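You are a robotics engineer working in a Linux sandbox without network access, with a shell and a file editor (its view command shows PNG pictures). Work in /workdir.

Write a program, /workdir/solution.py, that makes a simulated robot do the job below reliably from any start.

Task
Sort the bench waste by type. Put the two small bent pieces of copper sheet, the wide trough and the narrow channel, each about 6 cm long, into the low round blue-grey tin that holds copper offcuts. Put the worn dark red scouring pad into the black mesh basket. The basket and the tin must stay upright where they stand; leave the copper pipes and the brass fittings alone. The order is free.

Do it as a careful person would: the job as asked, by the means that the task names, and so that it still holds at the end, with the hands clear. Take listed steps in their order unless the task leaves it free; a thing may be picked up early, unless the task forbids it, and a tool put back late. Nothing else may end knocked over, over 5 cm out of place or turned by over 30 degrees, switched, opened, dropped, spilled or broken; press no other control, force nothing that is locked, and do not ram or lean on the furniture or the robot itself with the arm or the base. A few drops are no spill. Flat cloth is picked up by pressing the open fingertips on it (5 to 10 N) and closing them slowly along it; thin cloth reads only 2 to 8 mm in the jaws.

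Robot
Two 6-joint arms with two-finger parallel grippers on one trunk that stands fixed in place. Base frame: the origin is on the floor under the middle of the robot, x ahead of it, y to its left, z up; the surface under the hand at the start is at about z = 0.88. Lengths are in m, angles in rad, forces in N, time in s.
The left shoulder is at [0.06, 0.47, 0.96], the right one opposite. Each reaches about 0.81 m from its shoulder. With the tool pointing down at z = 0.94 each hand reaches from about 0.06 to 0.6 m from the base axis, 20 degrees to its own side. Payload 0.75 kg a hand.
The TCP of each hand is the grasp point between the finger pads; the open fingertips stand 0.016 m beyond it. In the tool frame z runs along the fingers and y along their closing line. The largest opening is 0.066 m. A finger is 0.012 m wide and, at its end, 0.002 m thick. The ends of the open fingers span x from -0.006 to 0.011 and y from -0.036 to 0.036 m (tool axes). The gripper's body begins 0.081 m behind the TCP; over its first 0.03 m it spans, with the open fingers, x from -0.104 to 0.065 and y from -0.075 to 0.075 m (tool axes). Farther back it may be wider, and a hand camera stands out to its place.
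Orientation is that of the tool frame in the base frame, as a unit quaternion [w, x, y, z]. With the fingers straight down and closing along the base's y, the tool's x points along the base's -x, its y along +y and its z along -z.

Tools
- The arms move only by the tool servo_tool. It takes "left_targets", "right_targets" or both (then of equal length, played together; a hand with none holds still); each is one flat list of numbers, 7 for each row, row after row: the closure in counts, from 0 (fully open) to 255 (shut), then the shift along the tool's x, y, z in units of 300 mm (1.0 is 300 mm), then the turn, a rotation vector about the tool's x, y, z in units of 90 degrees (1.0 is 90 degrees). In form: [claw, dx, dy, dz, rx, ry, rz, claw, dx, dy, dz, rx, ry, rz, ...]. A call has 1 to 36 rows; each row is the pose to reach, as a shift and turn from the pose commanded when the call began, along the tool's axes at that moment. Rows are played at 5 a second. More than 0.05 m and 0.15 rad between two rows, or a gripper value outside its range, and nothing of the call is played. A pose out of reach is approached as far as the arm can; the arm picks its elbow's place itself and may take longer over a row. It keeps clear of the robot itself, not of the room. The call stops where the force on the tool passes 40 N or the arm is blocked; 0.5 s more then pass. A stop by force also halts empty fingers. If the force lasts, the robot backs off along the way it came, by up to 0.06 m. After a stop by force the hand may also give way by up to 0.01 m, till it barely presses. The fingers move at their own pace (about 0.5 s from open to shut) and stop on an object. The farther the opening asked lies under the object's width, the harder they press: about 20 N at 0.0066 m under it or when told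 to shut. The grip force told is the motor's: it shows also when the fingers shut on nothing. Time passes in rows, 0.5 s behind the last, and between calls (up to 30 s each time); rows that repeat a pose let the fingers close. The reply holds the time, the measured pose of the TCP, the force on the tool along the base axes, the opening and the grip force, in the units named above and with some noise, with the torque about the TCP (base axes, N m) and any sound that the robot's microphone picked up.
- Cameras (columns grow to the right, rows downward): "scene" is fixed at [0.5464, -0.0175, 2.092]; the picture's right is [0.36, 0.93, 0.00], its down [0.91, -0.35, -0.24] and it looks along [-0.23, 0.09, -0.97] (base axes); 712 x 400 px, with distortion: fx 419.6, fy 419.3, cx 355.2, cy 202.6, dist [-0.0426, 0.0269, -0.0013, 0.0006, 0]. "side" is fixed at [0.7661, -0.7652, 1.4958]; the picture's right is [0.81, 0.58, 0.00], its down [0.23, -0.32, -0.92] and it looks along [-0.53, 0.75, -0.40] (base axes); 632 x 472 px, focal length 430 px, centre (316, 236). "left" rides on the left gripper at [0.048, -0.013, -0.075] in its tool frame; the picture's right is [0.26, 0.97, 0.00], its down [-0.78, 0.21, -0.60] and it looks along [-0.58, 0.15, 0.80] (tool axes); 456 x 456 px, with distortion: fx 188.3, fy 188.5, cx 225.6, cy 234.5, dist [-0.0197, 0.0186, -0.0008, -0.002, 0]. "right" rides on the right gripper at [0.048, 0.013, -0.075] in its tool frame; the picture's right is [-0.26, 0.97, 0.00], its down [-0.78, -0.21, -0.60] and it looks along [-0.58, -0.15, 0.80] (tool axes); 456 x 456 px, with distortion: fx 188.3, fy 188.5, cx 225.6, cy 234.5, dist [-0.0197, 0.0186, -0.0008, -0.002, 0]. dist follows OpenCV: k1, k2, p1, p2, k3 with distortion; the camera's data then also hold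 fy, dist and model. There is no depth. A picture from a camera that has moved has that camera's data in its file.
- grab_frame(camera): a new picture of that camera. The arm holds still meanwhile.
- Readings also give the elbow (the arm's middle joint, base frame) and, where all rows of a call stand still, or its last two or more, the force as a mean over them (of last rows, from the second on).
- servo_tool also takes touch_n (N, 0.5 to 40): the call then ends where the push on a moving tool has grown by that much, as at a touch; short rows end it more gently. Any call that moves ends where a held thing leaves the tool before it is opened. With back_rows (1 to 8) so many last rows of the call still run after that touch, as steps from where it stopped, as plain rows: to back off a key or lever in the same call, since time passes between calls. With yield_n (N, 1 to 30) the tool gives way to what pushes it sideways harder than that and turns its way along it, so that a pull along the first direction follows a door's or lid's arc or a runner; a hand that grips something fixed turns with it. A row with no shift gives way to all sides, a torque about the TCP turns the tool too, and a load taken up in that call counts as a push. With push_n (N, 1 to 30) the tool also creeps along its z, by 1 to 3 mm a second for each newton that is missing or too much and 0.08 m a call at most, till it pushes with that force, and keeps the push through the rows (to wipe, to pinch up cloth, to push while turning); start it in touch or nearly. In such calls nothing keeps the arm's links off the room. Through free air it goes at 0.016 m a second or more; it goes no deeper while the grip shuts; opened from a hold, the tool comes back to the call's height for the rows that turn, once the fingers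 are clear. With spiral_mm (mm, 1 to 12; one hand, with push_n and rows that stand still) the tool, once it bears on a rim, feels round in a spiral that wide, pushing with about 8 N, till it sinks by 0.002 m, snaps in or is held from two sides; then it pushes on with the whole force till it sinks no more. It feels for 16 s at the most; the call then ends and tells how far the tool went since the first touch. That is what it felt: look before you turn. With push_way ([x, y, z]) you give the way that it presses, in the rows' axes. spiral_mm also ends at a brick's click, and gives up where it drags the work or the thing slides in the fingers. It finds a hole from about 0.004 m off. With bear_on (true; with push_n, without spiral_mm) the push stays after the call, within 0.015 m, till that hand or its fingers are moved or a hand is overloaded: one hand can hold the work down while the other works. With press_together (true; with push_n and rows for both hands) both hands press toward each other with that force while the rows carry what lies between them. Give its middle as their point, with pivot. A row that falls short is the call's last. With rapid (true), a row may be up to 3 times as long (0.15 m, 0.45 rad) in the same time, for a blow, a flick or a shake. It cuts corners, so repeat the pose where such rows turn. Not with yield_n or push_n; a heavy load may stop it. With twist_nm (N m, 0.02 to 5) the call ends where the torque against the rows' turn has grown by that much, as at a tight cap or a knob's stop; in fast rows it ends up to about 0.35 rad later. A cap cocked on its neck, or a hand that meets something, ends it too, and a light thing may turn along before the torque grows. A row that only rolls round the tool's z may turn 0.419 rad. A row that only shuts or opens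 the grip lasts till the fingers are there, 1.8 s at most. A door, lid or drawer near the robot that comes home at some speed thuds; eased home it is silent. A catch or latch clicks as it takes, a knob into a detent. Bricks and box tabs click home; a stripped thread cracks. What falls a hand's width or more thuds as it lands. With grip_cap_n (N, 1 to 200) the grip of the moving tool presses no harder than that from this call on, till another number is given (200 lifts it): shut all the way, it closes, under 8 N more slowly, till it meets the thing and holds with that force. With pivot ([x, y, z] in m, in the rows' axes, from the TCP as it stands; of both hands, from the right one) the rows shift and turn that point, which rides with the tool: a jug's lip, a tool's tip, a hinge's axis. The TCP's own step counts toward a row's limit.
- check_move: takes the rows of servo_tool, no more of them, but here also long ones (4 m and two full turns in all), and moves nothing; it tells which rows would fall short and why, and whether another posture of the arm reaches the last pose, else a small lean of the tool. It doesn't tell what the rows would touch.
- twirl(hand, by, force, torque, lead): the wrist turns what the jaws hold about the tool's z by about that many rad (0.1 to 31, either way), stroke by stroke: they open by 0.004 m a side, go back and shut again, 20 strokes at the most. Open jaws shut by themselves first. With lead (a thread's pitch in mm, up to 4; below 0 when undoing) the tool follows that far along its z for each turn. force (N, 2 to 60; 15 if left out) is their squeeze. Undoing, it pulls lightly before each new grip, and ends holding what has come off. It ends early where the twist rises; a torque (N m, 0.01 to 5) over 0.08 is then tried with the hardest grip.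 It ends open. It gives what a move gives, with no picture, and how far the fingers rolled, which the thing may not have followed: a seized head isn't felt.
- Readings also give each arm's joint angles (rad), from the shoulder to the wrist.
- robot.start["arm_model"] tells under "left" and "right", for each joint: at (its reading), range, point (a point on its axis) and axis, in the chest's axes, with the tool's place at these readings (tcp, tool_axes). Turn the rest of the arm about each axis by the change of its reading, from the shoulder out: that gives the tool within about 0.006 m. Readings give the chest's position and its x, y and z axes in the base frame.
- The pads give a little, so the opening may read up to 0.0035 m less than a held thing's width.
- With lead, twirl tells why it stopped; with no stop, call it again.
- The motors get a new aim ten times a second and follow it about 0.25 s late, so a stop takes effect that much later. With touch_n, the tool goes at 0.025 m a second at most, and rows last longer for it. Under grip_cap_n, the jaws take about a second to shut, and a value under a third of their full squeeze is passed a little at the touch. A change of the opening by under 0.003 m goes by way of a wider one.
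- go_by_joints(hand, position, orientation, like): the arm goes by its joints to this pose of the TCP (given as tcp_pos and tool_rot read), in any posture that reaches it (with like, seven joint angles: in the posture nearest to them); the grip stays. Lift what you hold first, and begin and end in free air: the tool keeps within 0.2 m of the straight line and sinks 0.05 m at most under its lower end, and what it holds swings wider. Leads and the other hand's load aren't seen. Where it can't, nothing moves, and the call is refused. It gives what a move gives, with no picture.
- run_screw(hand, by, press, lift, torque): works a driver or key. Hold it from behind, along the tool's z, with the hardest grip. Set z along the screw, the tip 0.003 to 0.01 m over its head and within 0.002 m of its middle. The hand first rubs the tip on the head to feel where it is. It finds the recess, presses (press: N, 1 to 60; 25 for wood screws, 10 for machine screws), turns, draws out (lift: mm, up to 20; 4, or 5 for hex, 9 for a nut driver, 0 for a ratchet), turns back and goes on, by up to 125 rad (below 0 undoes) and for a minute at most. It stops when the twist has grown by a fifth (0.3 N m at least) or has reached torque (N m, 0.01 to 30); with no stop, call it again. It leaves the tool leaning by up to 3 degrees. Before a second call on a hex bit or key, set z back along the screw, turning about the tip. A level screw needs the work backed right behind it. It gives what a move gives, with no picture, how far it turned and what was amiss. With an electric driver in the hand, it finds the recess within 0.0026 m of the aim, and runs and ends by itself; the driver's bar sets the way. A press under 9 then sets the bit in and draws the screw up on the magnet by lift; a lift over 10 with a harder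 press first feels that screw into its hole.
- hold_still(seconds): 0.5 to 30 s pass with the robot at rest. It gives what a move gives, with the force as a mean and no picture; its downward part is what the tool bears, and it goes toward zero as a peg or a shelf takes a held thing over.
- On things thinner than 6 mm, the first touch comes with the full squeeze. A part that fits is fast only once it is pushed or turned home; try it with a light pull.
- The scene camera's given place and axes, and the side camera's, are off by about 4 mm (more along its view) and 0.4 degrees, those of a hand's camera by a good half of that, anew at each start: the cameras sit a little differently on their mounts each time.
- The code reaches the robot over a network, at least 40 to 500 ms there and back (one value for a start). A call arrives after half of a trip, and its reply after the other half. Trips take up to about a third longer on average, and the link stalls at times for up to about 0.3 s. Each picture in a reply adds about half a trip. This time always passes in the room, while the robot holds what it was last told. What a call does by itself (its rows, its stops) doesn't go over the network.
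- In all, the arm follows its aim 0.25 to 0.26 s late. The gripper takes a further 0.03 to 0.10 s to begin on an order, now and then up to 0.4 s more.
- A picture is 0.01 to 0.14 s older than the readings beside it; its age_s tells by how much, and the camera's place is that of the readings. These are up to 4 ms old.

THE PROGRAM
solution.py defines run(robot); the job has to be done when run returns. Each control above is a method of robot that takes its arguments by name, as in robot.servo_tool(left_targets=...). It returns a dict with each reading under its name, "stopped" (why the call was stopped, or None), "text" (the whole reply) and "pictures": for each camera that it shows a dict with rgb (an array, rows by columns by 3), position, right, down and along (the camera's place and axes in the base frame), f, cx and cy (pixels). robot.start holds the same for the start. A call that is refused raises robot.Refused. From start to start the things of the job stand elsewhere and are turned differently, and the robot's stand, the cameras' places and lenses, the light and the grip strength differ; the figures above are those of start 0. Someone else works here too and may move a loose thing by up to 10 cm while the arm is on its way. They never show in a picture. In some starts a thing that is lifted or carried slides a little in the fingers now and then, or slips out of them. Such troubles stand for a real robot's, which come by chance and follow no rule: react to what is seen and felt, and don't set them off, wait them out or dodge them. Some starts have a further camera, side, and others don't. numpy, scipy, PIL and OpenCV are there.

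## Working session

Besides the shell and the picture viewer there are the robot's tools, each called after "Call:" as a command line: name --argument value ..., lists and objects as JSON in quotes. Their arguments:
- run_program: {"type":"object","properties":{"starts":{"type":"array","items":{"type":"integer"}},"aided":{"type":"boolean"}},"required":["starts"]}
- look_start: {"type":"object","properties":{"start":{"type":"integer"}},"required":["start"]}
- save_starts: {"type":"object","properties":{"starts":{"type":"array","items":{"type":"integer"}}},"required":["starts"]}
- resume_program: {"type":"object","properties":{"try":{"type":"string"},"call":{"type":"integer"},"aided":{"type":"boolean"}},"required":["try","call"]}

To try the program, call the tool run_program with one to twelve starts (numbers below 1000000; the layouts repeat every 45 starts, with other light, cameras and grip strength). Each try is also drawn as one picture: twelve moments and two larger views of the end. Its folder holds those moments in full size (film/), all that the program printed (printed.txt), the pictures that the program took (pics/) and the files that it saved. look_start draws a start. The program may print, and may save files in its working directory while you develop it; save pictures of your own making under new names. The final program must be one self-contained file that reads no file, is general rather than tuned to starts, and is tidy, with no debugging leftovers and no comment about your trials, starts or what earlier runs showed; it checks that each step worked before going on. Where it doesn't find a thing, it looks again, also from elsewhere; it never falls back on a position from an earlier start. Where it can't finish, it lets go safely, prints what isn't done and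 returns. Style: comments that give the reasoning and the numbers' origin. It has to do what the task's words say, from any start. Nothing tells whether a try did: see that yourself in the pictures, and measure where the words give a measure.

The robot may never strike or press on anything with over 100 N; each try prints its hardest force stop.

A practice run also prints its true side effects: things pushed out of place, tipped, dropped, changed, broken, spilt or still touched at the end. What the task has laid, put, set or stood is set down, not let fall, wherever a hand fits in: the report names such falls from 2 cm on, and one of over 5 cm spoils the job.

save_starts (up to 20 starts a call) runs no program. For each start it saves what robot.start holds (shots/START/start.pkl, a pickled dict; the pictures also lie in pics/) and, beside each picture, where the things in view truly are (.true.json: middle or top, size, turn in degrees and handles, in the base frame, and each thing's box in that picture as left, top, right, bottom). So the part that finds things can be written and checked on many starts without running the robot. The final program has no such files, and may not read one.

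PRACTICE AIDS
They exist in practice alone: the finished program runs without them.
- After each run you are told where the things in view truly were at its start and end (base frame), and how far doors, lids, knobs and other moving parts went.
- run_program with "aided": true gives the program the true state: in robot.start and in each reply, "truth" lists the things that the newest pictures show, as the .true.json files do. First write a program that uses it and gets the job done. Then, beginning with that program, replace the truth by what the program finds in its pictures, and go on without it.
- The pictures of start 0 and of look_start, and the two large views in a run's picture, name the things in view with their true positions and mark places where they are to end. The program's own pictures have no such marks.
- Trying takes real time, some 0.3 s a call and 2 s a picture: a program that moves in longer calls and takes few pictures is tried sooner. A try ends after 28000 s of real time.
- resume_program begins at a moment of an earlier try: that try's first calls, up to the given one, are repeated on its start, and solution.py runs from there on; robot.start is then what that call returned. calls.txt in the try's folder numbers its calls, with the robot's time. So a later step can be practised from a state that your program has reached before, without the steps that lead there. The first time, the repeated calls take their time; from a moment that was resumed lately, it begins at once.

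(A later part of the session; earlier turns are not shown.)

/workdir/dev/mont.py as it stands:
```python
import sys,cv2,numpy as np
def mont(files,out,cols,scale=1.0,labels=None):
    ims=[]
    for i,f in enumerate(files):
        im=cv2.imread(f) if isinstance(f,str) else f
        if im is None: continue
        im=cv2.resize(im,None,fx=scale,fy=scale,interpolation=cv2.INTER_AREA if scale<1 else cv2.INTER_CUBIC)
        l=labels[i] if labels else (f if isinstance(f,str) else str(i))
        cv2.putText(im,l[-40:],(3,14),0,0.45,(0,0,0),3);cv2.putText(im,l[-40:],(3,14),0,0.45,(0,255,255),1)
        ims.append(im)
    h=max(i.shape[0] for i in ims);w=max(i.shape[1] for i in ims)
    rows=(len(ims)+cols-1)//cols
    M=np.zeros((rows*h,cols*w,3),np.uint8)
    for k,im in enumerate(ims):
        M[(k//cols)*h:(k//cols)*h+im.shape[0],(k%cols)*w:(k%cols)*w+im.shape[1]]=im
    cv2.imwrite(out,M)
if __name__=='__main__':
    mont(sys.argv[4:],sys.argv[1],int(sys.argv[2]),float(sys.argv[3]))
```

```bash
cd /workdir; python3 - <<'E'
import json,pickle,numpy as np
R=np.array([0.06,-0.47]);L=np.array([0.06,0.47])
for s in range(35):
    t=json.load(open(f'shots/{s}/pics/000_scene.true.json'))['things']
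    d=pickle.load(open(f'shots/{s}/start.pkl','rb'))
    g={a['name']:a for a in t}
    o=f'{s:2d} '
    b=np.array(g['waste paper basket']['centre'][:2])
    for n in ['copper trough','copper channel']:
        c=np.array(g[n]['centre'][:2]);v=c-R
        rel=(g[n]['yaw']-np.degrees(np.arctan2(v[1],v[0]))+90)%180-90
        o+=f"{n[7:10]} R{np.linalg.norm(v):.3f} rel{rel:4.0f} L{np.linalg.norm(c-L):.2f} b{np.linalg.norm(c-b):.2f}| "
    c=np.array(g['scouring pad']['centre'][:2]);u=(c-L)/np.linalg.norm(c-L);w=b-L
    o+=f"pad R{np.linalg.norm(c-R):.3f} L{np.linalg.norm(c-L):.3f} clr{u[0]*w[1]-u[1]*w[0]:.2f} b{np.linalg.norm(c-b):.2f}| tin R{np.linalg.norm(np.array(g['scrap tin']['centre'][:2])-R):.2f}| bask L{np.linalg.norm(b-L):.3f} R{np.linalg.norm(b-R):.2f} {'side' in d['pictures']}"
    print(o)
E
```

```text
 0 tro R0.616 rel   5 L0.68 b0.22| cha R0.594 rel -45 L0.82 b0.36| pad R0.465 L0.625 clr0.19 b0.27| tin R0.37| bask L0.476 R0.72 True
 1 tro R0.679 rel  56 L0.76 b0.27| cha R0.625 rel  62 L0.71 b0.23| pad R0.406 L0.650 clr0.21 b0.30| tin R0.34| bask L0.490 R0.70 True
 2 tro R0.680 rel  57 L0.62 b0.21| cha R0.625 rel  76 L0.68 b0.29| pad R0.494 L0.558 clr0.23 b0.30| tin R0.37| bask L0.436 R0.79 True
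 3 tro R0.602 rel -56 L0.66 b0.29| cha R0.546 rel  25 L0.73 b0.37| pad R0.452 L0.568 clr0.20 b0.31| tin R0.34| bask L0.387 R0.76 True
 4 tro R0.749 rel  31 L0.62 b0.23| cha R0.670 rel -55 L0.66 b0.30| pad R0.587 L0.506 clr0.22 b0.27| tin R0.45| bask L0.417 R0.85 True
 5 tro R0.645 rel -41 L0.77 b0.39| cha R0.578 rel  53 L0.75 b0.39| pad R0.494 L0.572 clr0.19 b0.29| tin R0.33| bask L0.391 R0.78 True
 6 tro R0.563 rel  32 L0.73 b0.29| cha R0.547 rel -80 L0.86 b0.42| pad R0.374 L0.669 clr0.27 b0.38| tin R0.22| bask L0.487 R0.75 True
 7 tro R0.638 rel -38 L0.69 b0.30| cha R0.601 rel  50 L0.78 b0.40| pad R0.527 L0.635 clr0.14 b0.30| tin R0.30| bask L0.402 R0.77 True
 8 tro R0.561 rel -23 L0.69 b0.33| cha R0.501 rel -15 L0.77 b0.42| pad R0.520 L0.581 clr0.15 b0.26| tin R0.25| bask L0.391 R0.76 True
 9 tro R0.651 rel  29 L0.69 b0.32| cha R0.583 rel -57 L0.78 b0.42| pad R0.592 L0.623 clr0.14 b0.29| tin R0.43| bask L0.402 R0.81 True
10 tro R0.672 rel -53 L0.59 b0.24| cha R0.613 rel  26 L0.69 b0.35| pad R0.587 L0.535 clr0.16 b0.25| tin R0.35| bask L0.381 R0.82 True
11 tro R0.663 rel -51 L0.67 b0.24| cha R0.640 rel -34 L0.75 b0.33| pad R0.482 L0.558 clr0.23 b0.29| tin R0.39| bask L0.445 R0.77 True
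12 tro R0.657 rel  61 L0.75 b0.38| cha R0.563 rel -47 L0.76 b0.42| pad R0.462 L0.629 clr0.22 b0.37| tin R0.36| bask L0.399 R0.81 True
13 tro R0.719 rel -10 L0.73 b0.26| cha R0.643 rel -71 L0.76 b0.31| pad R0.575 L0.702 clr0.15 b0.29| tin R0.41| bask L0.478 R0.78 True
14 tro R0.615 rel  49 L0.69 b0.33| cha R0.636 rel -90 L0.60 b0.25| pad R0.554 L0.514 clr0.18 b0.24| tin R0.30| bask L0.388 R0.79 True
15 tro R0.584 rel -30 L0.69 b0.26| cha R0.575 rel  38 L0.80 b0.37| pad R0.422 L0.631 clr0.20 b0.31| tin R0.39| bask L0.445 R0.72 True
16 tro R0.590 rel  40 L0.65 b0.28| cha R0.618 rel -30 L0.74 b0.37| pad R0.369 L0.655 clr0.23 b0.41| tin R0.32| bask L0.394 R0.77 True
17 tro R0.637 rel  33 L0.65 b0.22| cha R0.532 rel  34 L0.75 b0.35| pad R0.474 L0.679 clr0.18 b0.32| tin R0.25| bask L0.447 R0.75 True
18 tro R0.623 rel  54 L0.81 b0.31| cha R0.648 rel  70 L0.74 b0.24| pad R0.575 L0.709 clr0.16 b0.25| tin R0.37| bask L0.537 R0.77 True
19 tro R0.660 rel  84 L0.75 b0.27| cha R0.658 rel -19 L0.89 b0.42| pad R0.529 L0.667 clr0.18 b0.27| tin R0.39| bask L0.506 R0.77 True
20 tro R0.625 rel  64 L0.84 b0.31| cha R0.557 rel -66 L0.79 b0.29| pad R0.464 L0.693 clr0.22 b0.29| tin R0.34| bask L0.551 R0.73 True
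21 tro R0.572 rel  60 L0.81 b0.31| cha R0.586 rel -55 L0.71 b0.21| pad R0.379 L0.671 clr0.22 b0.31| tin R0.33| bask L0.515 R0.68 True
22 tro R0.850 rel -85 L0.58 b0.29| cha R0.762 rel -55 L0.66 b0.42| pad R0.719 L0.438 clr0.27 b0.31| tin R0.49| bask L0.397 R1.03 True
23 tro R0.658 rel -64 L0.71 b0.34| cha R0.586 rel  17 L0.76 b0.41| pad R0.605 L0.556 clr0.13 b0.23| tin R0.36| bask L0.386 R0.80 True
24 tro R0.635 rel -22 L0.66 b0.22| cha R0.612 rel  73 L0.75 b0.31| pad R0.411 L0.669 clr0.24 b0.36| tin R0.30| bask L0.468 R0.76 True
25 tro R0.679 rel  56 L0.76 b0.35| cha R0.630 rel -57 L0.69 b0.28| pad R0.445 L0.636 clr0.20 b0.33| tin R0.35| bask L0.424 R0.76 True
26 tro R0.643 rel -15 L0.62 b0.28| cha R0.588 rel -78 L0.71 b0.37| pad R0.582 L0.531 clr0.17 b0.25| tin R0.37| bask L0.393 R0.82 True
27 tro R0.585 rel -62 L0.73 b0.29| cha R0.494 rel -70 L0.78 b0.33| pad R0.346 L0.700 clr0.14 b0.31| tin R0.25| bask L0.445 R0.63 True
28 tro R0.748 rel  11 L0.59 b0.28| cha R0.648 rel  65 L0.61 b0.33| pad R0.573 L0.460 clr0.19 b0.28| tin R0.42| bask L0.318 R0.85 True
29 tro R0.683 rel -35 L0.66 b0.29| cha R0.617 rel  13 L0.72 b0.38| pad R0.500 L0.536 clr0.27 b0.35| tin R0.34| bask L0.415 R0.85 True
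30 tro R0.592 rel  42 L0.78 b0.26| cha R0.559 rel -16 L0.83 b0.32| pad R0.455 L0.730 clr0.14 b0.27| tin R0.41| bask L0.526 R0.67 True
31 tro R0.548 rel  85 L0.73 b0.31| cha R0.584 rel -23 L0.82 b0.40| pad R0.397 L0.745 clr0.19 b0.39| tin R0.26| bask L0.444 R0.73 True
32 tro R0.665 rel -16 L0.76 b0.28| cha R0.578 rel  53 L0.75 b0.29| pad R0.528 L0.671 clr0.14 b0.25| tin R0.37| bask L0.482 R0.73 True
33 tro R0.665 rel  43 L0.67 b0.27| cha R0.620 rel -10 L0.73 b0.34| pad R0.553 L0.534 clr0.20 b0.25| tin R0.32| bask L0.428 R0.80 True
34 tro R0.672 rel  50 L0.69 b0.31| cha R0.621 rel  20 L0.64 b0.28| pad R0.533 L0.592 clr0.17 b0.29| tin R0.35| bask L0.399 R0.79 True
```

```bash
cd /workdir; cat > dev/ortho.py <<'E'
import pickle,json,numpy as np,cv2
def project(p,P):
    P=np.asarray(P,float);Q=P-p['position']
    x=Q@p['right'];y=Q@p['down'];z=Q@p['along'];x=x/z;y=y/z
    k1,k2,p1,p2,k3=p.get('dist',np.zeros(5));r2=x*x+y*y;g=1+k1*r2+k2*r2*r2+k3*r2**3
    u=x*g+2*p1*x*y+p2*(r2+2*x*x);v=y*g+p1*(r2+2*y*y)+2*p2*x*y
    return np.stack([p['f']*u+p['cx'],p.get('fy',p['f'])*v+p['cy']],-1)
def ortho(p,x0,x1,y0,y1,z,res):
    xs=np.arange(x1,x0,-res);ys=np.arange(y1,y0,-res)
    X,Y=np.meshgrid(xs,ys,indexing='ij');uv=project(p,np.stack([X,Y,np.full_like(X,z)],-1)).astype(np.float32)
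    return cv2.remap(np.ascontiguousarray(p['rgb'][...,::-1]),uv[...,0],uv[...,1],cv2.INTER_CUBIC)
def load(s):
    return pickle.load(open(f'/workdir/shots/{s}/start.pkl','rb')),{a['name']:a for a in json.load(open(f'/workdir/shots/{s}/pics/000_scene.true.json'))['things']}
E
python3 - <<'E'
import sys;sys.path.insert(0,'dev')
from ortho import *;from mont import mont
ims=[];L=[]
for s in [22,28,4,27,19,14]:
    d,g=load(s);ims.append(ortho(d['pictures']['scene'],0.1,0.9,-0.55,0.65,0.885,0.002));L.append(str(s))
mont(ims,'view/a.png',2,1,L)
ims=[];L=[]
for s in [3,4,5,6,9,11,16,18]:
    d,g=load(s)
    for n in ['copper trough','copper channel','scouring pad']:
        c=g[n]['centre'];ims.append(ortho(d['pictures']['scene'],c[0]-.075,c[0]+.075,c[1]-.075,c[1]+.075,0.885,0.00075));L.append(f"{s} {g[n].get('yaw')}")
mont(ims,'view/b.png',6,1,L)
E
```

```text
(no output)
```

View /workdir/view/a.png

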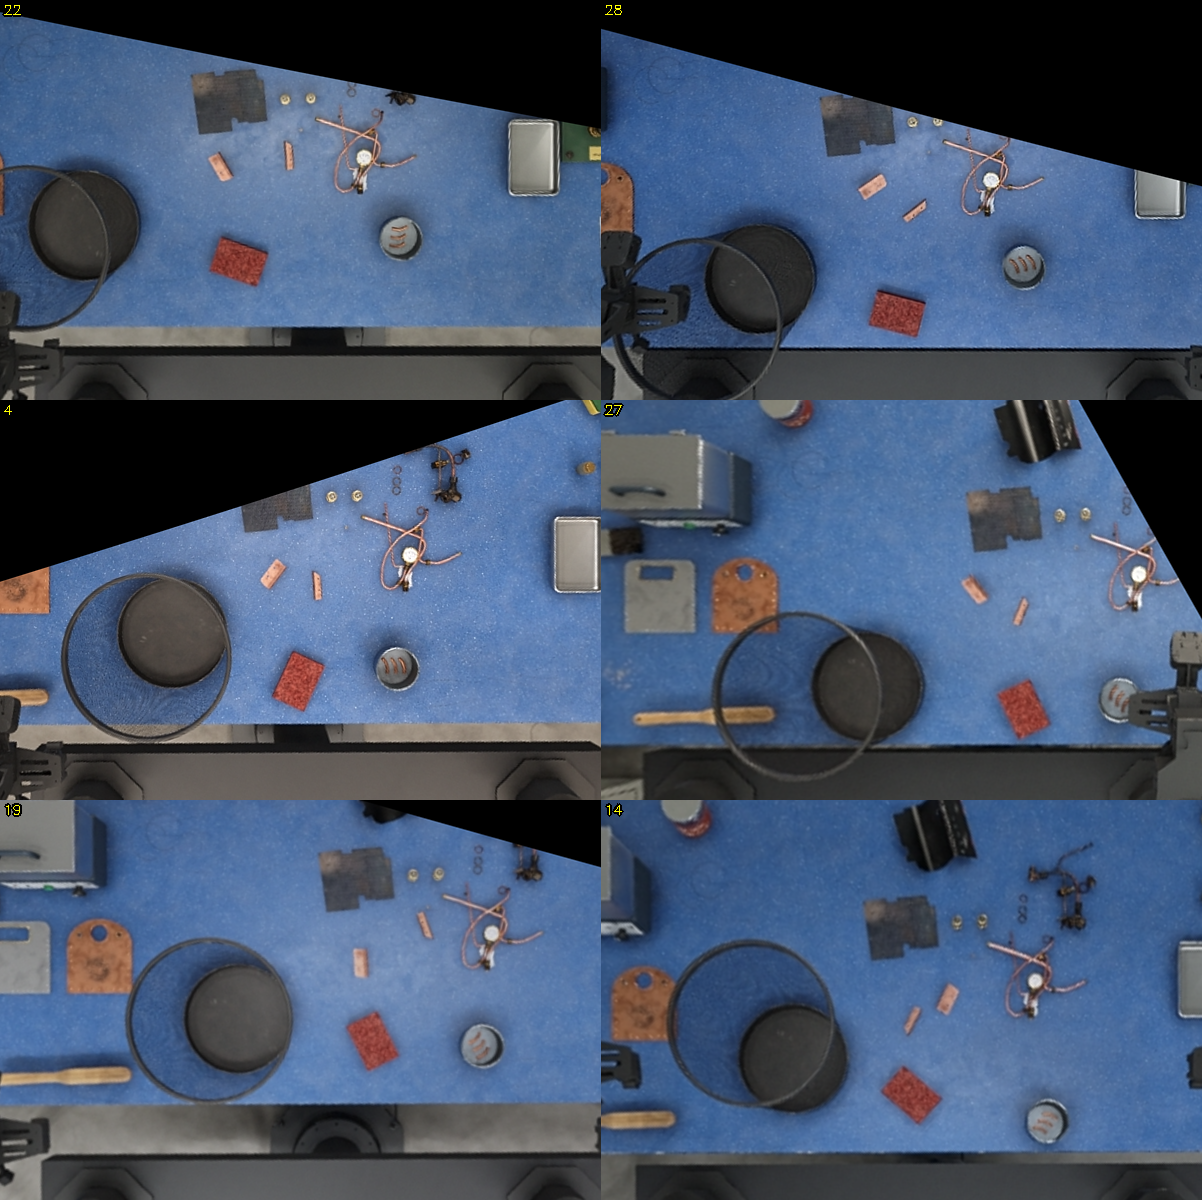

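View /workdir/view/b.png

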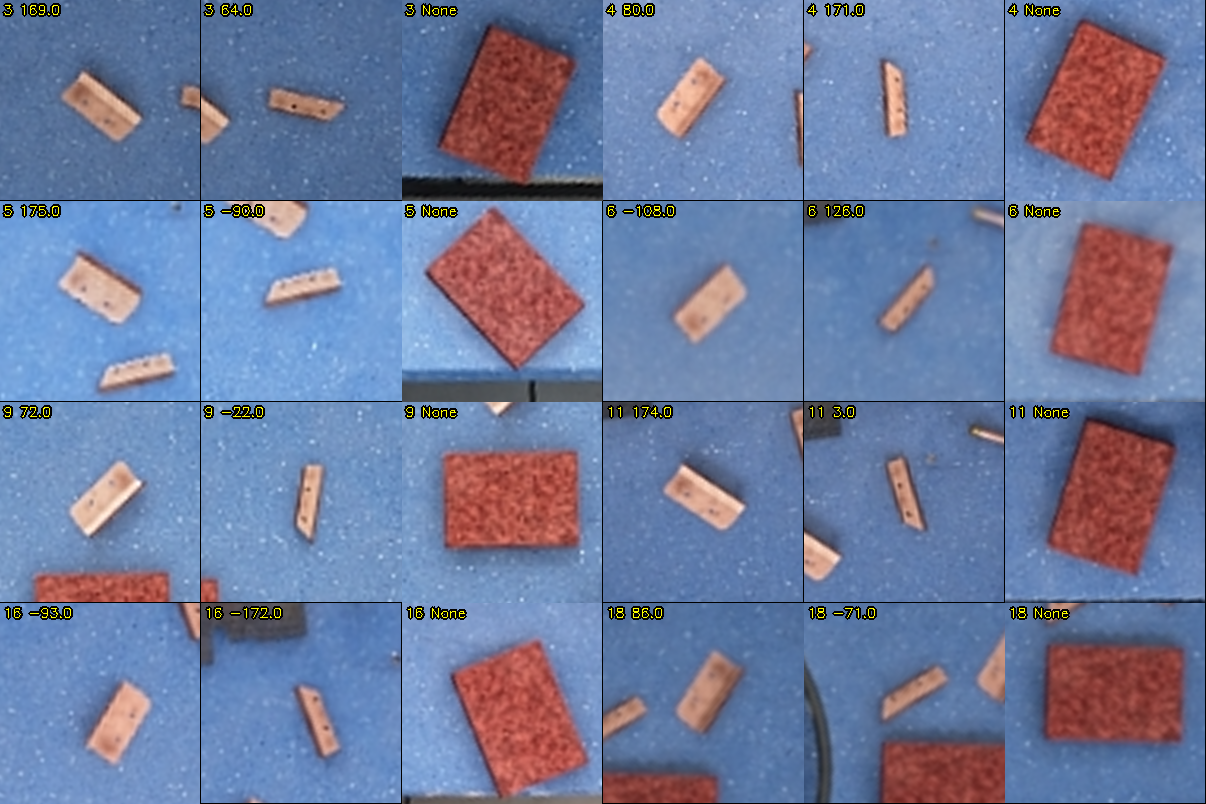

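```bash
cd /workdir; cat > dev/kin.py <<'E'
import numpy as np
from scipy.spatial.transform import Rotation as Rot
def quat2R(q): return Rot.from_quat([q[1],q[2],q[3],q[0]]).as_matrix()
def R2quat(R):
    q=Rot.from_matrix(R).as_quat(); return [float(q[3]),float(q[0]),float(q[1]),float(q[2])]
def rv(v): return Rot.from_rotvec(v).as_matrix()
def logR(R): return Rot.from_matrix(R).as_rotvec()
DOWN=np.diag([-1.,1,-1])
def toolR(yaw,tilt=0,tiltdir=None):
    """yaw: direction of tool -x; tilt: fingers lean toward tiltdir"""
    if tiltdir is None: tiltdir=yaw
    ax=np.array([np.sin(tiltdir),-np.cos(tiltdir),0])
    return rv(ax*tilt)@rv([0,0,yaw])@DOWN
def fk_model(m,q):
    R=np.eye(3);t=np.zeros(3)
    for i in range(7):
        a=np.array(m['axis'][i]);
        if not a.any(): continue
        p=np.array(m['point'][i]);Ri=rv(a/np.linalg.norm(a)*(q[i]-m['at'][i]))
        t=t+R@(p-Ri@p);R=R@Ri
    return R@np.array(m['tcp'])+t+[0,0,.96],R@np.array(m['tool_axes']).T
E
cat > solution.py <<'E'
import sys,time,pickle
sys.path.insert(0,'/workdir/dev')
import numpy as np
from scipy.spatial.transform import Rotation as Rot
def quat2R(q): return Rot.from_quat([q[1],q[2],q[3],q[0]]).as_matrix()
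def R2quat(R):
    q=Rot.from_matrix(R).as_quat(); return [float(q[3]),float(q[0]),float(q[1]),float(q[2])]
def rv(v): return Rot.from_rotvec(v).as_matrix()
def logR(R): return Rot.from_matrix(R).as_rotvec()
DOWN=np.diag([-1.,1,-1])
def toolR(yaw,tilt=0,tiltdir=None):
    if tiltdir is None: tiltdir=yaw
    ax=np.array([np.sin(tiltdir),-np.cos(tiltdir),0])
    return rv(ax*tilt)@rv([0,0,yaw])@DOWN
class A:
    def __init__(s,robot,h):
        s.r=robot;s.h=h;s.p=np.array([0.3,0.47 if h=='left' else -0.47,1.16]);s.R=DOWN.copy();s.c=0
    def go(s,p,R=None,c=None,step=0.03,hold=0,**kw):
        p=np.array(p,float);R=s.R if R is None else R;c=s.c if c is None else c
        d=s.R.T@(p-s.p);w=logR(s.R.T@R)
        n=int(max(1,np.ceil(np.linalg.norm(d)/step),np.ceil(np.linalg.norm(w)/0.12)))
        rows=[]
        for k in list(range(1,n+1))+[n]*hold: rows+=[c]+list(d*k/n/0.3)+list(w*k/n/(np.pi/2))
        t=time.time()
        o=s.r.servo_tool(**{s.h+'_targets':[float(x) for x in rows]},**kw)
        s.p,s.R,s.c=p,R,c
        print('t',o['time_s'],'real %.1f'%(time.time()-t),'cmd',p.round(4),'err',((np.array(o[s.h+'_tcp_pos'])-p)*1000).round(1),'rot',np.degrees(logR(quat2R(o[s.h+'_tool_rot'])@R.T)).round(1),'F',o[s.h+'_ft_force'],'gap',o[s.h+'_finger_gap'],o[s.h+'_grip_force'],o['stopped'],list(o['pictures']))
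        return o
def run(robot):
    import os
    print(os.getcwd(),os.listdir('.'),os.path.exists('/workdir/dev/kin.py'))
    print([x for x in dir(robot) if not x.startswith('__')])
    a=A(robot,'right')
    T={t['name']:t for t in robot.start['truth']}
    c=np.array(T['copper channel']['centre'])
    R=toolR(np.radians(12),np.radians(15),np.radians(30))
    o=a.go(c+[0,0,0.10]-0.03*R[:,2],R)
    print(o['text']);print(o.keys())
    t=time.time();o=robot.grab_frame(camera='right');print(time.time()-t,o['text'],o.keys())
    o=a.go(c+[0,0,0.05],R,hold=2)
    o=robot.grab_frame(camera='right')
    o=robot.grab_frame(camera='side')
    o=a.go(c+[0,0,0.05],R,c=128,hold=2)
    o=robot.grab_frame(camera='right')
    o=a.go(c+[0,0,0.05],R,c=255,hold=2)
    o=robot.grab_frame(camera='right')
    c=np.array(T['copper trough']['centre'])
    R=toolR(np.radians(40),np.radians(25),np.radians(40))
    o=a.go(c+[0,0,0.06],R,c=0,hold=2)
    o=robot.grab_frame(camera='right')
    c=np.array(T['scouring pad']['centre'])
    R=toolR(np.radians(40))
    o=a.go(c+[0,0,0.07],R,c=0,hold=2)
    o=robot.grab_frame(camera='right')
    c=np.array(T['scrap tin']['centre'])
    R=toolR(np.radians(30))
    o=a.go(c+[0,0,0.10],R,c=0,hold=2)
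    o=robot.grab_frame(camera='right')
    o=robot.check_move(right_targets=[0,-1.0,0,0,0,0,0]);print(o['text'],o.keys())
    o=robot.hold_still(seconds=0.5);print(o['text'],o.keys())
E
```

```text
(no output)
```

Call:
run_program --starts '[0]' --aided true

```text
start 0: the program ran to its end; ended at 22 s after 17 calls; force stops 0; side effects: none; picture: runs/003_start0/film.png
truly, at the start (base frame, m): copper trough middle [0.504, -0.043, 0.884], turned 49.0 degrees; scrap tin middle [0.371, -0.274, 0.903], turned 46.0 degrees; copper channel middle [0.572, -0.168, 0.884], turned 166.0 degrees; scouring pad middle [0.332, -0.093, 0.886]; waste paper basket middle [0.42, 0.159, 1.025], turned -6.0 degrees; wire brush middle [0.26, 0.52, 0.9], turned -88.0 degrees; copper boiler plate middle [0.499, 0.46, 0.883], turned -90.0 degrees; pipe offcut middle [0.383, -0.285, 0.887], turned 46.0 degrees; pipe offcut middle [0.371, -0.273, 0.887], turned 46.0 degrees; pipe offcut middle [0.359, -0.262, 0.887], turned 46.0 degrees; union nut on the gauge pipe middle [0.483, -0.306, 0.886], turned -89.0 degrees; steel cab side middle [0.497, 0.63, 0.881], turned -90.0 degrees; pressure gauge middle [0.552, -0.317, 0.89], turned -89.0 degrees; bent copper pipe middle [0.56, -0.383, 0.887], turned -90.0 degrees; thick copper pipe middle [0.544, -0.295, 0.887], turned -90.0 degrees; timer dial middle [0.621, 0.486, 0.918], turned to 0.0 degrees (shut 0.0, open 120.0)
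truly, at the end (base frame, m): copper trough middle [0.504, -0.043, 0.884], turned 49.0 degrees; scrap tin middle [0.371, -0.274, 0.903], turned 46.0 degrees; copper channel middle [0.572, -0.168, 0.884], turned 166.0 degrees; scouring pad middle [0.332, -0.093, 0.886]; waste paper basket middle [0.42, 0.159, 1.025], turned -6.0 degrees; pipe offcut middle [0.371, -0.273, 0.887], turned 46.0 degrees; pipe offcut middle [0.359, -0.262, 0.887], turned 46.0 degrees; pipe offcut middle [0.383, -0.285, 0.887], turned 46.0 degrees; union nut on the gauge pipe middle [0.483, -0.306, 0.886], turned -89.0 degrees; pressure gauge middle [0.552, -0.317, 0.89], turned -89.0 degrees; thick copper pipe middle [0.544, -0.295, 0.887], turned -90.0 degrees; thin copper pipe middle [0.57, -0.301, 0.882], turned -90.0 degrees; bent copper pipe middle [0.56, -0.383, 0.887], turned -90.0 degrees; wire brush middle [0.26, 0.52, 0.9], turned -88.0 degrees; copper washer middle [0.628, -0.351, 0.881], turned -90.0 degrees; valve adjuster middle [0.658, -0.22, 0.909], turned to -0.0 degrees (shut -180.0, open 180.0)
truly, parts that move: timer dial turns from 0 (shut) to 120 (open) degrees: 0 at the start, 0 to 0 on the way, 0 at the end; valve adjuster turns from -180 (shut) to 180 (open) degrees: 0 at the start, 0 to 0 on the way, 0 at the end; valve adjuster turns from -180 (shut) to 180 (open) degrees: -0 at the start, -0 to -0 on the way, -0 at the end; valve adjuster turns from -180 (shut) to 180 (open) degrees: 0 at the start, 0 to 0 on the way, -0 at the end
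right_finger_gap', 'right_grip_force', 'right_joint angles', 'right_elbow', "right joints allow a turn about the tool's z of", 'chest position', 'chest axes', 'truth', 'pictures'])
1.0751748085021973 taken dict_keys(['stopped', 'text', 'taken', 'truth', 'pictures'])
t 6.1 real 1.4 cmd [ 0.572 -0.168  0.934] err [-0.8  0.8  1.1] rot [-0.   0.1  0.2] F [2.9, 2.0, 6.7] gap 0.0659 0.1 None []
t 8.7 real 1.3 cmd [ 0.572 -0.168  0.934] err [-1.4  0.1 -1.6] rot [-0.1  0.5  0.2] F [-9.3, -4.7, 0.7] gap 0.033 0.1 None []
t 10.8 real 1.3 cmd [ 0.572 -0.168  0.934] err [-1.8 -0.2 -2.7] rot [-0.2  0.6  0.2] F [-20.3, -10.7, -3.3] gap 0.0 16.3 None []
t 13.6 real 1.9 cmd [ 0.504 -0.043  0.944] err [ -2.8  -2.  -29.3] rot [-2.   2.2 -0.1] F [17.0, 15.7, -1.5] gap 0.0661 0.1 None []
t 16.5 real 1.8 cmd [ 0.332 -0.093  0.956] err [  0.2   0.2 -18.6] rot [-1.8  0.9  0.1] F [10.3, 13.7, -2.1] gap 0.0661 0.0 None []
t 19.6 real 2.1 cmd [ 0.371 -0.274  1.003] err [  0.4   2.6 -11.8] rot [-0.8  1.3  0.1] F [13.2, 9.9, 1.6] gap 0.0661 0.0 None []
right hand would fall short: row 1 (row 1: the arm is stretched; short by 0.112 m and 0.0 rad; no clear posture reaches the last pose from here) dict_keys(['stopped', 'text', 'right hand would fall short', 'truth', 'pictures'])
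time_s: 21.8
left_tcp_pos: [0.3008, 0.4706, 1.1577]
left_tool_rot: [-0.004, 0.0, 1.0, -0.002]
left_ft_force: [-1.7, -1.0, -1.4]
left_mean force: [-1.45, -0.42, -1.06]
left_ft_torque: [0.02, -0.06, 0.05]
left_finger_gap: 0.066
left_grip_force: 0.1
left_joint angles: [-0.003, -0.333, 0.0, 1.583, 0.003, 1.902, -0.003]
left_elbow: [0.0158, 0.471, 1.2643]
right_tcp_pos: [0.3709, -0.2721, 0.9909]
right_tool_rot: [-0.013, -0.26, 0.966, -0.004]
right_ft_force: [11.3, 8.1, 0.5]
right_mean force: [12.21, 8.72, 0.84]
right_ft_torque: [0.1, -0.08, -0.04]
right_finger_gap: 0.0661
right_grip_force: 0.1
right_joint angles: [0.567, 0.073, 0.0, 1.714, -0.002, 1.384, 0.042]
right_elbow: [0.1277, -0.4256, 1.2549]
chest position: [0.0001, -0.0001, 0.96]
chest axes: [[1.0, 0.0, 0.0], [0.0, 1.0, 0.0], [0.0, 0.0, 1.0]] dict_keys(['stopped', 'text', 'time_s', 'left_tcp_pos', 'left_tool_rot', 'left_ft_force', 'left_mean force', 'left_ft_torque', 'left_finger_gap', 'left_grip_force', 'left_joint angles', 'left_elbow', 'right_tcp_pos', 'right_tool_rot', 'right_ft_force', 'right_mean force', 'right_ft_torque', 'right_finger_gap', 'right_grip_force', 'right_joint angles', 'right_elbow', 'chest position', 'chest axes', 'truth', 'pictures'])
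```

```bash
cd /workdir; ls runs/003_start0 runs/003_start0/*/; head -c 2500 runs/003_start0/printed.txt; cat runs/003_start0/calls.txt | cut -c1-200; python3 dev/mont.py view/a.png 3 1 runs/003_start0/pics/*right.png
```

```text
runs/003_start0:
calls.txt
film
film.png
pics
printed.txt
solution.py

runs/003_start0/film/:
00_0s.png
01_0s.png
02_6s.png
03_6s.png
04_6s.png
05_14s.png
06_14s.png
07_20s.png
08_20s.png
09_20s.png
10_22s.png
11_22s.png

runs/003_start0/pics/:
000_left.json
000_left.png
000_right.json
000_right.png
000_scene.json
000_scene.png
000_side.json
000_side.png
002_right.json
002_right.png
005_right.json
005_right.png
006_side.json
006_side.png
008_right.json
008_right.png
010_right.json
010_right.png
013_right.json
013_right.png
015_right.json
015_right.png
018_right.json
018_right.png
/workdir/runs/003_start0 ['.link', 'solution.py', 'printed.txt', 'pics'] True
['Refused', '_answer', '_n', 'start']
t 3.8 real 3.0 cmd [ 0.5653 -0.1719  1.013 ] err [-2.8 -1.  -5.5] rot [-0.4  0.7  0. ] F [-21.9, -13.4, -9.0] gap 0.0659 0.1 None []
time_s: 3.8
left_tcp_pos: [0.3006, 0.4704, 1.1576]
left_tool_rot: [-0.004, 0.001, 1.0, -0.001]
left_ft_force: [-3.3, -0.6, -3.3]
left_ft_torque: [0.1, -0.22, 0.07]
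left_finger_gap: 0.066
left_grip_force: 0.1
left_joint angles: [-0.003, -0.335, 0.0, 1.585, 0.002, 1.901, -0.003]
left_elbow: [0.0158, 0.471, 1.2643]
right_tcp_pos: [0.5625, -0.1729, 1.0075]
right_tool_rot: [0.113, -0.104, 0.987, 0.05]
right_ft_force: [-21.9, -13.4, -9.0]
right_ft_torque: [0.17, -0.16, 0.06]
right_finger_gap: 0.0659
right_grip_force: 0.1
right_joint angles: [0.534, 0.7, 0.0, 0.702, -0.002, 1.492, 0.323]
right_elbow: [0.2657, -0.3473, 1.1493]
right joints allow a turn about the tool's z of: [2.618, -3.316]
chest position: [0.0001, -0.0001, 0.96]
chest axes: [[1.0, 0.0, 0.0], [0.0, 1.0, 0.0], [0.0, 0.0, 1.0]]
dict_keys(['stopped', 'text', 'time_s', 'left_tcp_pos', 'left_tool_rot', 'left_ft_force', 'left_ft_torque', 'left_finger_gap', 'left_grip_force', 'left_joint angles', 'left_elbow', 'right_tcp_pos', 'right_tool_rot', 'right_ft_force', 'right_ft_torque', 'right_finger_gap', 'right_grip_force', 'right_joint angles', 'right_elbow', "right joints allow a turn about the tool's z of", 'chest position', 'chest axes', 'truth', 'pictures'])
1.0751748085021973 taken dict_keys(['stopped', 'text', 'taken', 'truth', 'pictures'])
t 6.1 real 1.4 cmd [ 0.572 -0.168  0.934] err [-0.8  0.8  1.1] rot [-0.   0.1  0.2] F [2.9, 2.0, 6.7] gap 0.0659 0.1 None []
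t 8.7 real 1.3 cmd [ 0.572 -0.168  0.934] err [-1.4  0.1 -1.6] rot [-0.1  0.5  0.2] F [-9.3, -4.7, 0.7] gap 0.033 0.1 None []
t 10.8 real 1.3 cmd [ 0.572 -0.168  0.934] err [-1.8 -0.2 -2.7] rot [-0.2  0.6  0.2] F [-20.3, -10.7, -3.3] gap 0.0 16.3 None []
t 13.6 real 1.9 cmd [ 0.504 -0.043  0.944] err [ -2.8  -2.  -29.3] rot [-2.   2.2 -0.1] F [17.0, 15.7, -1.5] gap 0.0661 0.1 None []
t 16.5 real 1.8 cmd [ 0.332 -0.093  0.956] err [  0.2   0.2 -18.6] rot [-1.8  0.9  0.1] F [10.3, 13.7, -2.1] gap 0.0661 0.0 None []
t 19.6 real 2.1 cmd [ 0.371 -0.274  1.003] err [  0.4   2.6 -11.8] rot [-0.8  1.3  0.1] F [13.2, 9.9, 1.6] gap 0.0661 0.0 None []
right hand would fall short: row 1 (row 1: the arm is stretched; short by 0.112 m and 0.0 rad; no clear posture reaches the last pose from here) dict_keys(['sto1 3.8 s servo_tool
2 4.1 s grab_frame
3 6.1 s servo_tool
4 6.4 s grab_frame
5 6.9 s grab_frame
6 8.7 s servo_tool
7 9.0 s grab_frame
8 10.8 s servo_tool
9 11.2 s grab_frame
10 13.6 s servo_tool
11 13.9 s grab_frame
12 16.5 s servo_tool
13 16.8 s grab_frame
14 19.6 s servo_tool
15 19.9 s grab_frame
16 20.4 s check_move
17 21.8 s hold_still
```

View /workdir/view/a.png

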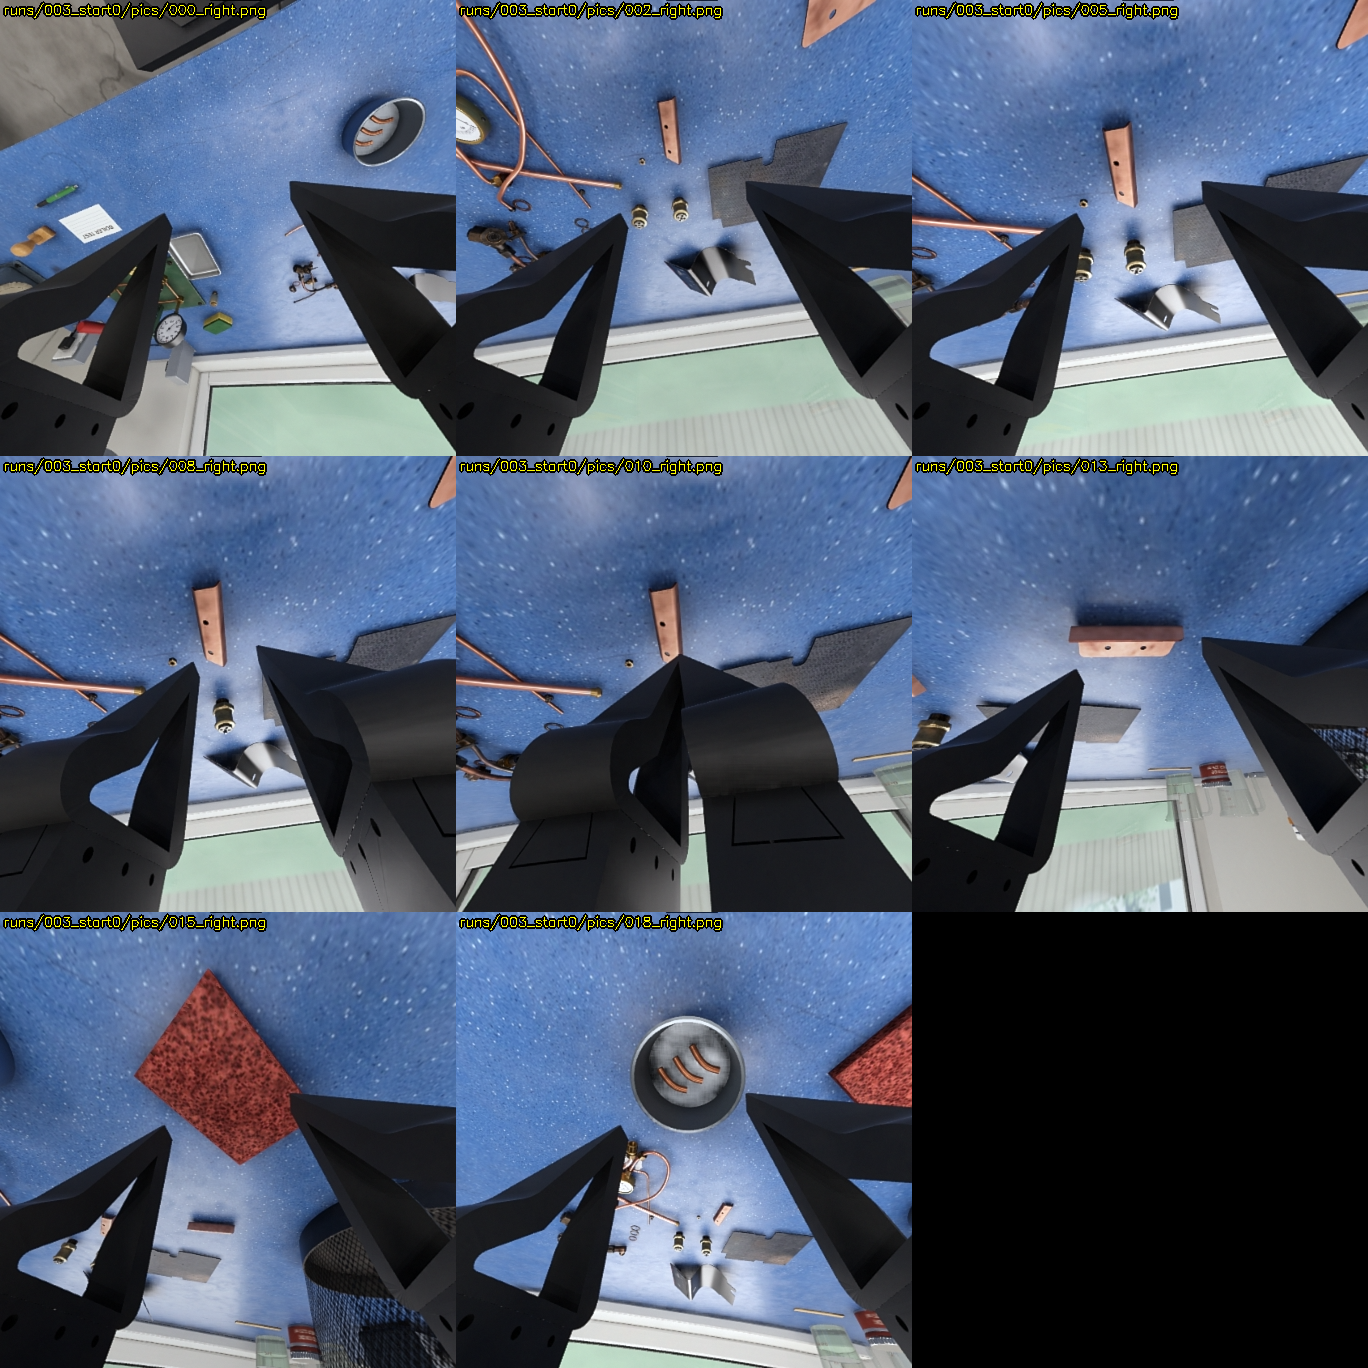

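```bash
cd /workdir; cat >> dev/ortho.py <<'E'
def loadpic(f):
    p=json.load(open(f[:-4]+'.json'))
    for k in ['position','right','down','along','dist']:
        if k in p:p[k]=np.array(p[k],float)
    p['rgb']=cv2.imread(f)[...,::-1].copy();return p
E
python3 - <<'E'
import sys;sys.path.insert(0,'dev')
from ortho import *;from mont import mont
import glob
sc=loadpic('runs/003_start0/pics/000_scene.png')
ims=[];L=[]
box=(0.2,0.75,-0.45,0.1,0.882,0.0012)
S=ortho(sc,*box)
for n in ['000','002','005','013','015','018']:
    p=loadpic(f'runs/003_start0/pics/{n}_right.png');H=ortho(p,*box)
    ims.append(cv2.addWeighted(S,.5,H,.5,0));L.append(n)
mont(ims,'view/a.png',3,1,L)
ims=[]
for n,b in [('005',(170,110,260,215)),('013',(150,140,285,230))]:
    im=cv2.imread(f'runs/003_start0/pics/{n}_right.png')[b[1]:b[3],b[0]:b[2]];ims.append(im)
mont(ims,'view/b.png',2,5)
import collections
for n in ['copper trough','copper channel','scrap tin','waste paper basket']:
    print(n,collections.Counter(tuple(load(s)[1][n]['size']) for s in range(35)))
E
```

```text
copper trough Counter({(0.048, 0.063, 0.01): 35})
copper channel Counter({(0.057, 0.029, 0.008): 35})
scrap tin Counter({(0.084, 0.082, 0.045): 35})
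waste paper basket Counter({(0.26, 0.26, 0.29): 35})
```

View /workdir/view/a.png

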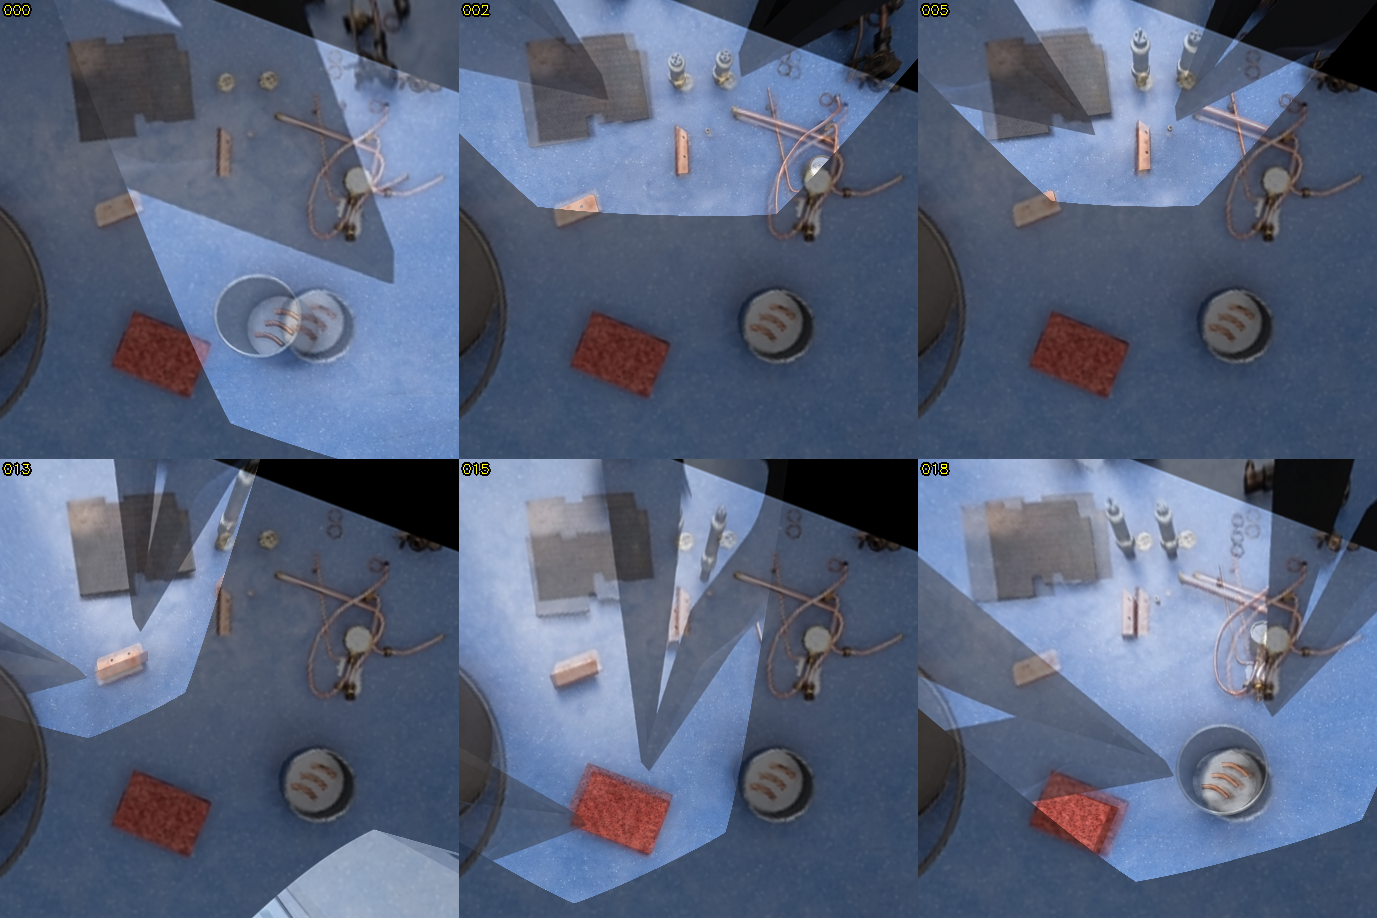

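View /workdir/view/b.png

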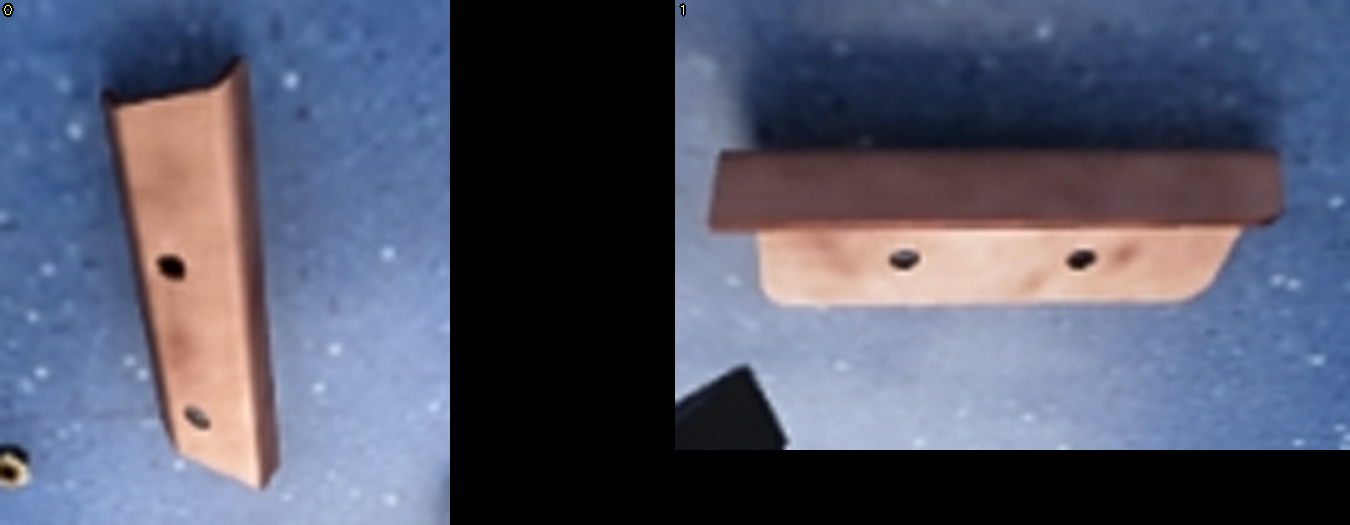

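```bash
cd /workdir; cat > dev/kin.py <<'E'
import numpy as np,time,pickle
from scipy.spatial.transform import Rotation as Rot
def quat2R(q): return Rot.from_quat([q[1],q[2],q[3],q[0]]).as_matrix()
def R2quat(R):
    q=Rot.from_matrix(R).as_quat(); return [float(q[3]),float(q[0]),float(q[1]),float(q[2])]
def rv(v): return Rot.from_rotvec(v).as_matrix()
def logR(R): return Rot.from_matrix(R).as_rotvec()
DOWN=np.diag([-1.,1,-1])
def toolR(yaw,tilt=0,tiltdir=None):
    if tiltdir is None: tiltdir=yaw
    ax=np.array([np.sin(tiltdir),-np.cos(tiltdir),0])
    return rv(ax*tilt)@rv([0,0,yaw])@DOWN
def Rx(a):c,s=np.cos(a),np.sin(a);return np.array([[1,0,0],[0,c,-s],[0,s,c]])
def Ry(a):c,s=np.cos(a),np.sin(a);return np.array([[c,0,s],[0,1,0],[-s,0,c]])
def Rz(a):c,s=np.cos(a),np.sin(a);return np.array([[c,-s,0],[s,c,0],[0,0,1]])
M=np.array([[0,0,1.],[0,1,0],[-1,0,0]])
L1,L2,L3,OFF=0.30585,0.3,0.19974,0.19595
SH={'left':np.array([.06,.47,.96]),'right':np.array([.06,-.47,.96])}
def canon(h,q):
    q=np.array(q)[[0,1,3,4,5,6]]
    return q*([-1,1,1,-1,1,-1] if h=='left' else 1)
def fk(h,q):
    B=Rz(q[0]);e=SH[h]+B@Ry(q[1]+OFF)@[0,0,L1];F=B@Ry(q[1]+q[2]-np.pi/2);w=e+F[:,0]*L2
    R=F@Rx(q[3])@Ry(q[4])@Rx(q[5])@M
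    return w+R[:,2]*L3,R
def ik(h,p,R):
    w=p-R[:,2]*L3-SH[h];d=np.linalg.norm(w)
    if d>L1+L2:return None
    q1=np.arctan2(w[1],w[0]);el=np.arctan2(w[2],np.hypot(w[0],w[1]))
    a=np.arccos((L1*L1+d*d-L2*L2)/(2*L1*d));b=np.pi-np.arccos((L1*L1+L2*L2-d*d)/(2*L1*L2))
    q2=np.pi/2-el-a-OFF;q3=b+OFF
    W=(Rz(q1)@Ry(q2+q3-np.pi/2)).T@R@M.T
    return np.array([q1,q2,q3,np.arctan2(W[1,0],-W[2,0]),np.arccos(np.clip(W[0,0],-1,1)),np.arctan2(W[0,1],W[0,2])])
LOG=[]
class A:
    def __init__(s,robot,h):
        s.r=robot;s.h=h;s.p=np.array([0.3,0.47 if h=='left' else -0.47,1.16]);s.R=DOWN.copy();s.c=0;s.v=True
    def go(s,p,R=None,c=None,step=0.03,hold=0,**kw):
        p=np.array(p,float);R=s.R if R is None else R;c=s.c if c is None else c
        d=s.R.T@(p-s.p);w=logR(s.R.T@R)
        n=int(max(1,np.ceil(np.linalg.norm(d)/step),np.ceil(np.linalg.norm(w)/0.12)))
        rows=[]
        for k in list(range(1,n+1))+[n]*hold: rows+=[c]+list(d*k/n/0.3)+list(w*k/n/(np.pi/2))
        o=s.r.servo_tool(**{s.h+'_targets':[float(x) for x in rows]},**kw)
        s.p,s.R,s.c=p,R,c;s.o=o
        qc=ik(s.h,p,R);qm=canon(s.h,o[s.h+'_joint angles'])
        s.pm=np.array(o[s.h+'_tcp_pos']);s.Rm=quat2R(o[s.h+'_tool_rot'])
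        LOG.append((s.h,p,R,o))
        if s.v:print('%5.1f'%o['time_s'],s.h[0],'cmd',p.round(3),'e',((s.pm-p)*1000).round(1),'dq',None if qc is None else ((qm-qc)*1000).round().astype(int),'F',o[s.h+'_ft_force'],'g',o[s.h+'_finger_gap'],o[s.h+'_grip_force'],o['stopped'] or '')
        return o
E
cat > solution.py <<'E'
import sys
sys.path.insert(0,'/workdir/dev')
from kin import *
def run(robot):
    a=A(robot,'right')
    o=robot.start
    q=canon('right',o['right_joint angles']);print(fk('right',q)[0],o['right_tcp_pos'],q,ik('right',np.array(o['right_tcp_pos']),quat2R(o['right_tool_rot'])))
    for c,R in [([0.5,-0.1,1.0],toolR(0.7,0.3)),([0.33,-0.3,1.0],toolR(0.5))]:
        c=np.array(c);u=np.array([np.cos(.7),np.sin(.7),0]);v=np.array([-u[1],u[0],0]);z=np.array([0,0,1.])
        a.go(c+.05*z,R)
        a.go(c);a.go(c,hold=5)
        for d in [-10*z,-15*z,-20*z,-10*z,0*z,10*z,20*z,30*z,20*z,10*z,0*z,-10*z,-10*z+5*u,-10*z+10*u,-10*z+20*u,-10*z+10*u,-10*z,-10*z-10*u,-10*z-20*u,-10*z-20*u+5*v,-10*z-20*u+10*v,-10*z-20*u+20*v,-10*z-20*u+10*v,-10*z-20*u]:
            a.go(c+d/1000)
        a.go(a.p,Rz(.1)@R);a.go(a.p,R);a.go(a.p,R@Ry(.1));a.go(a.p,R);a.go(a.p,R@Rx(.1));a.go(a.p,R)
    pickle.dump(LOG,open('log.pkl','wb'))
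E
```

```text
(no output)
```

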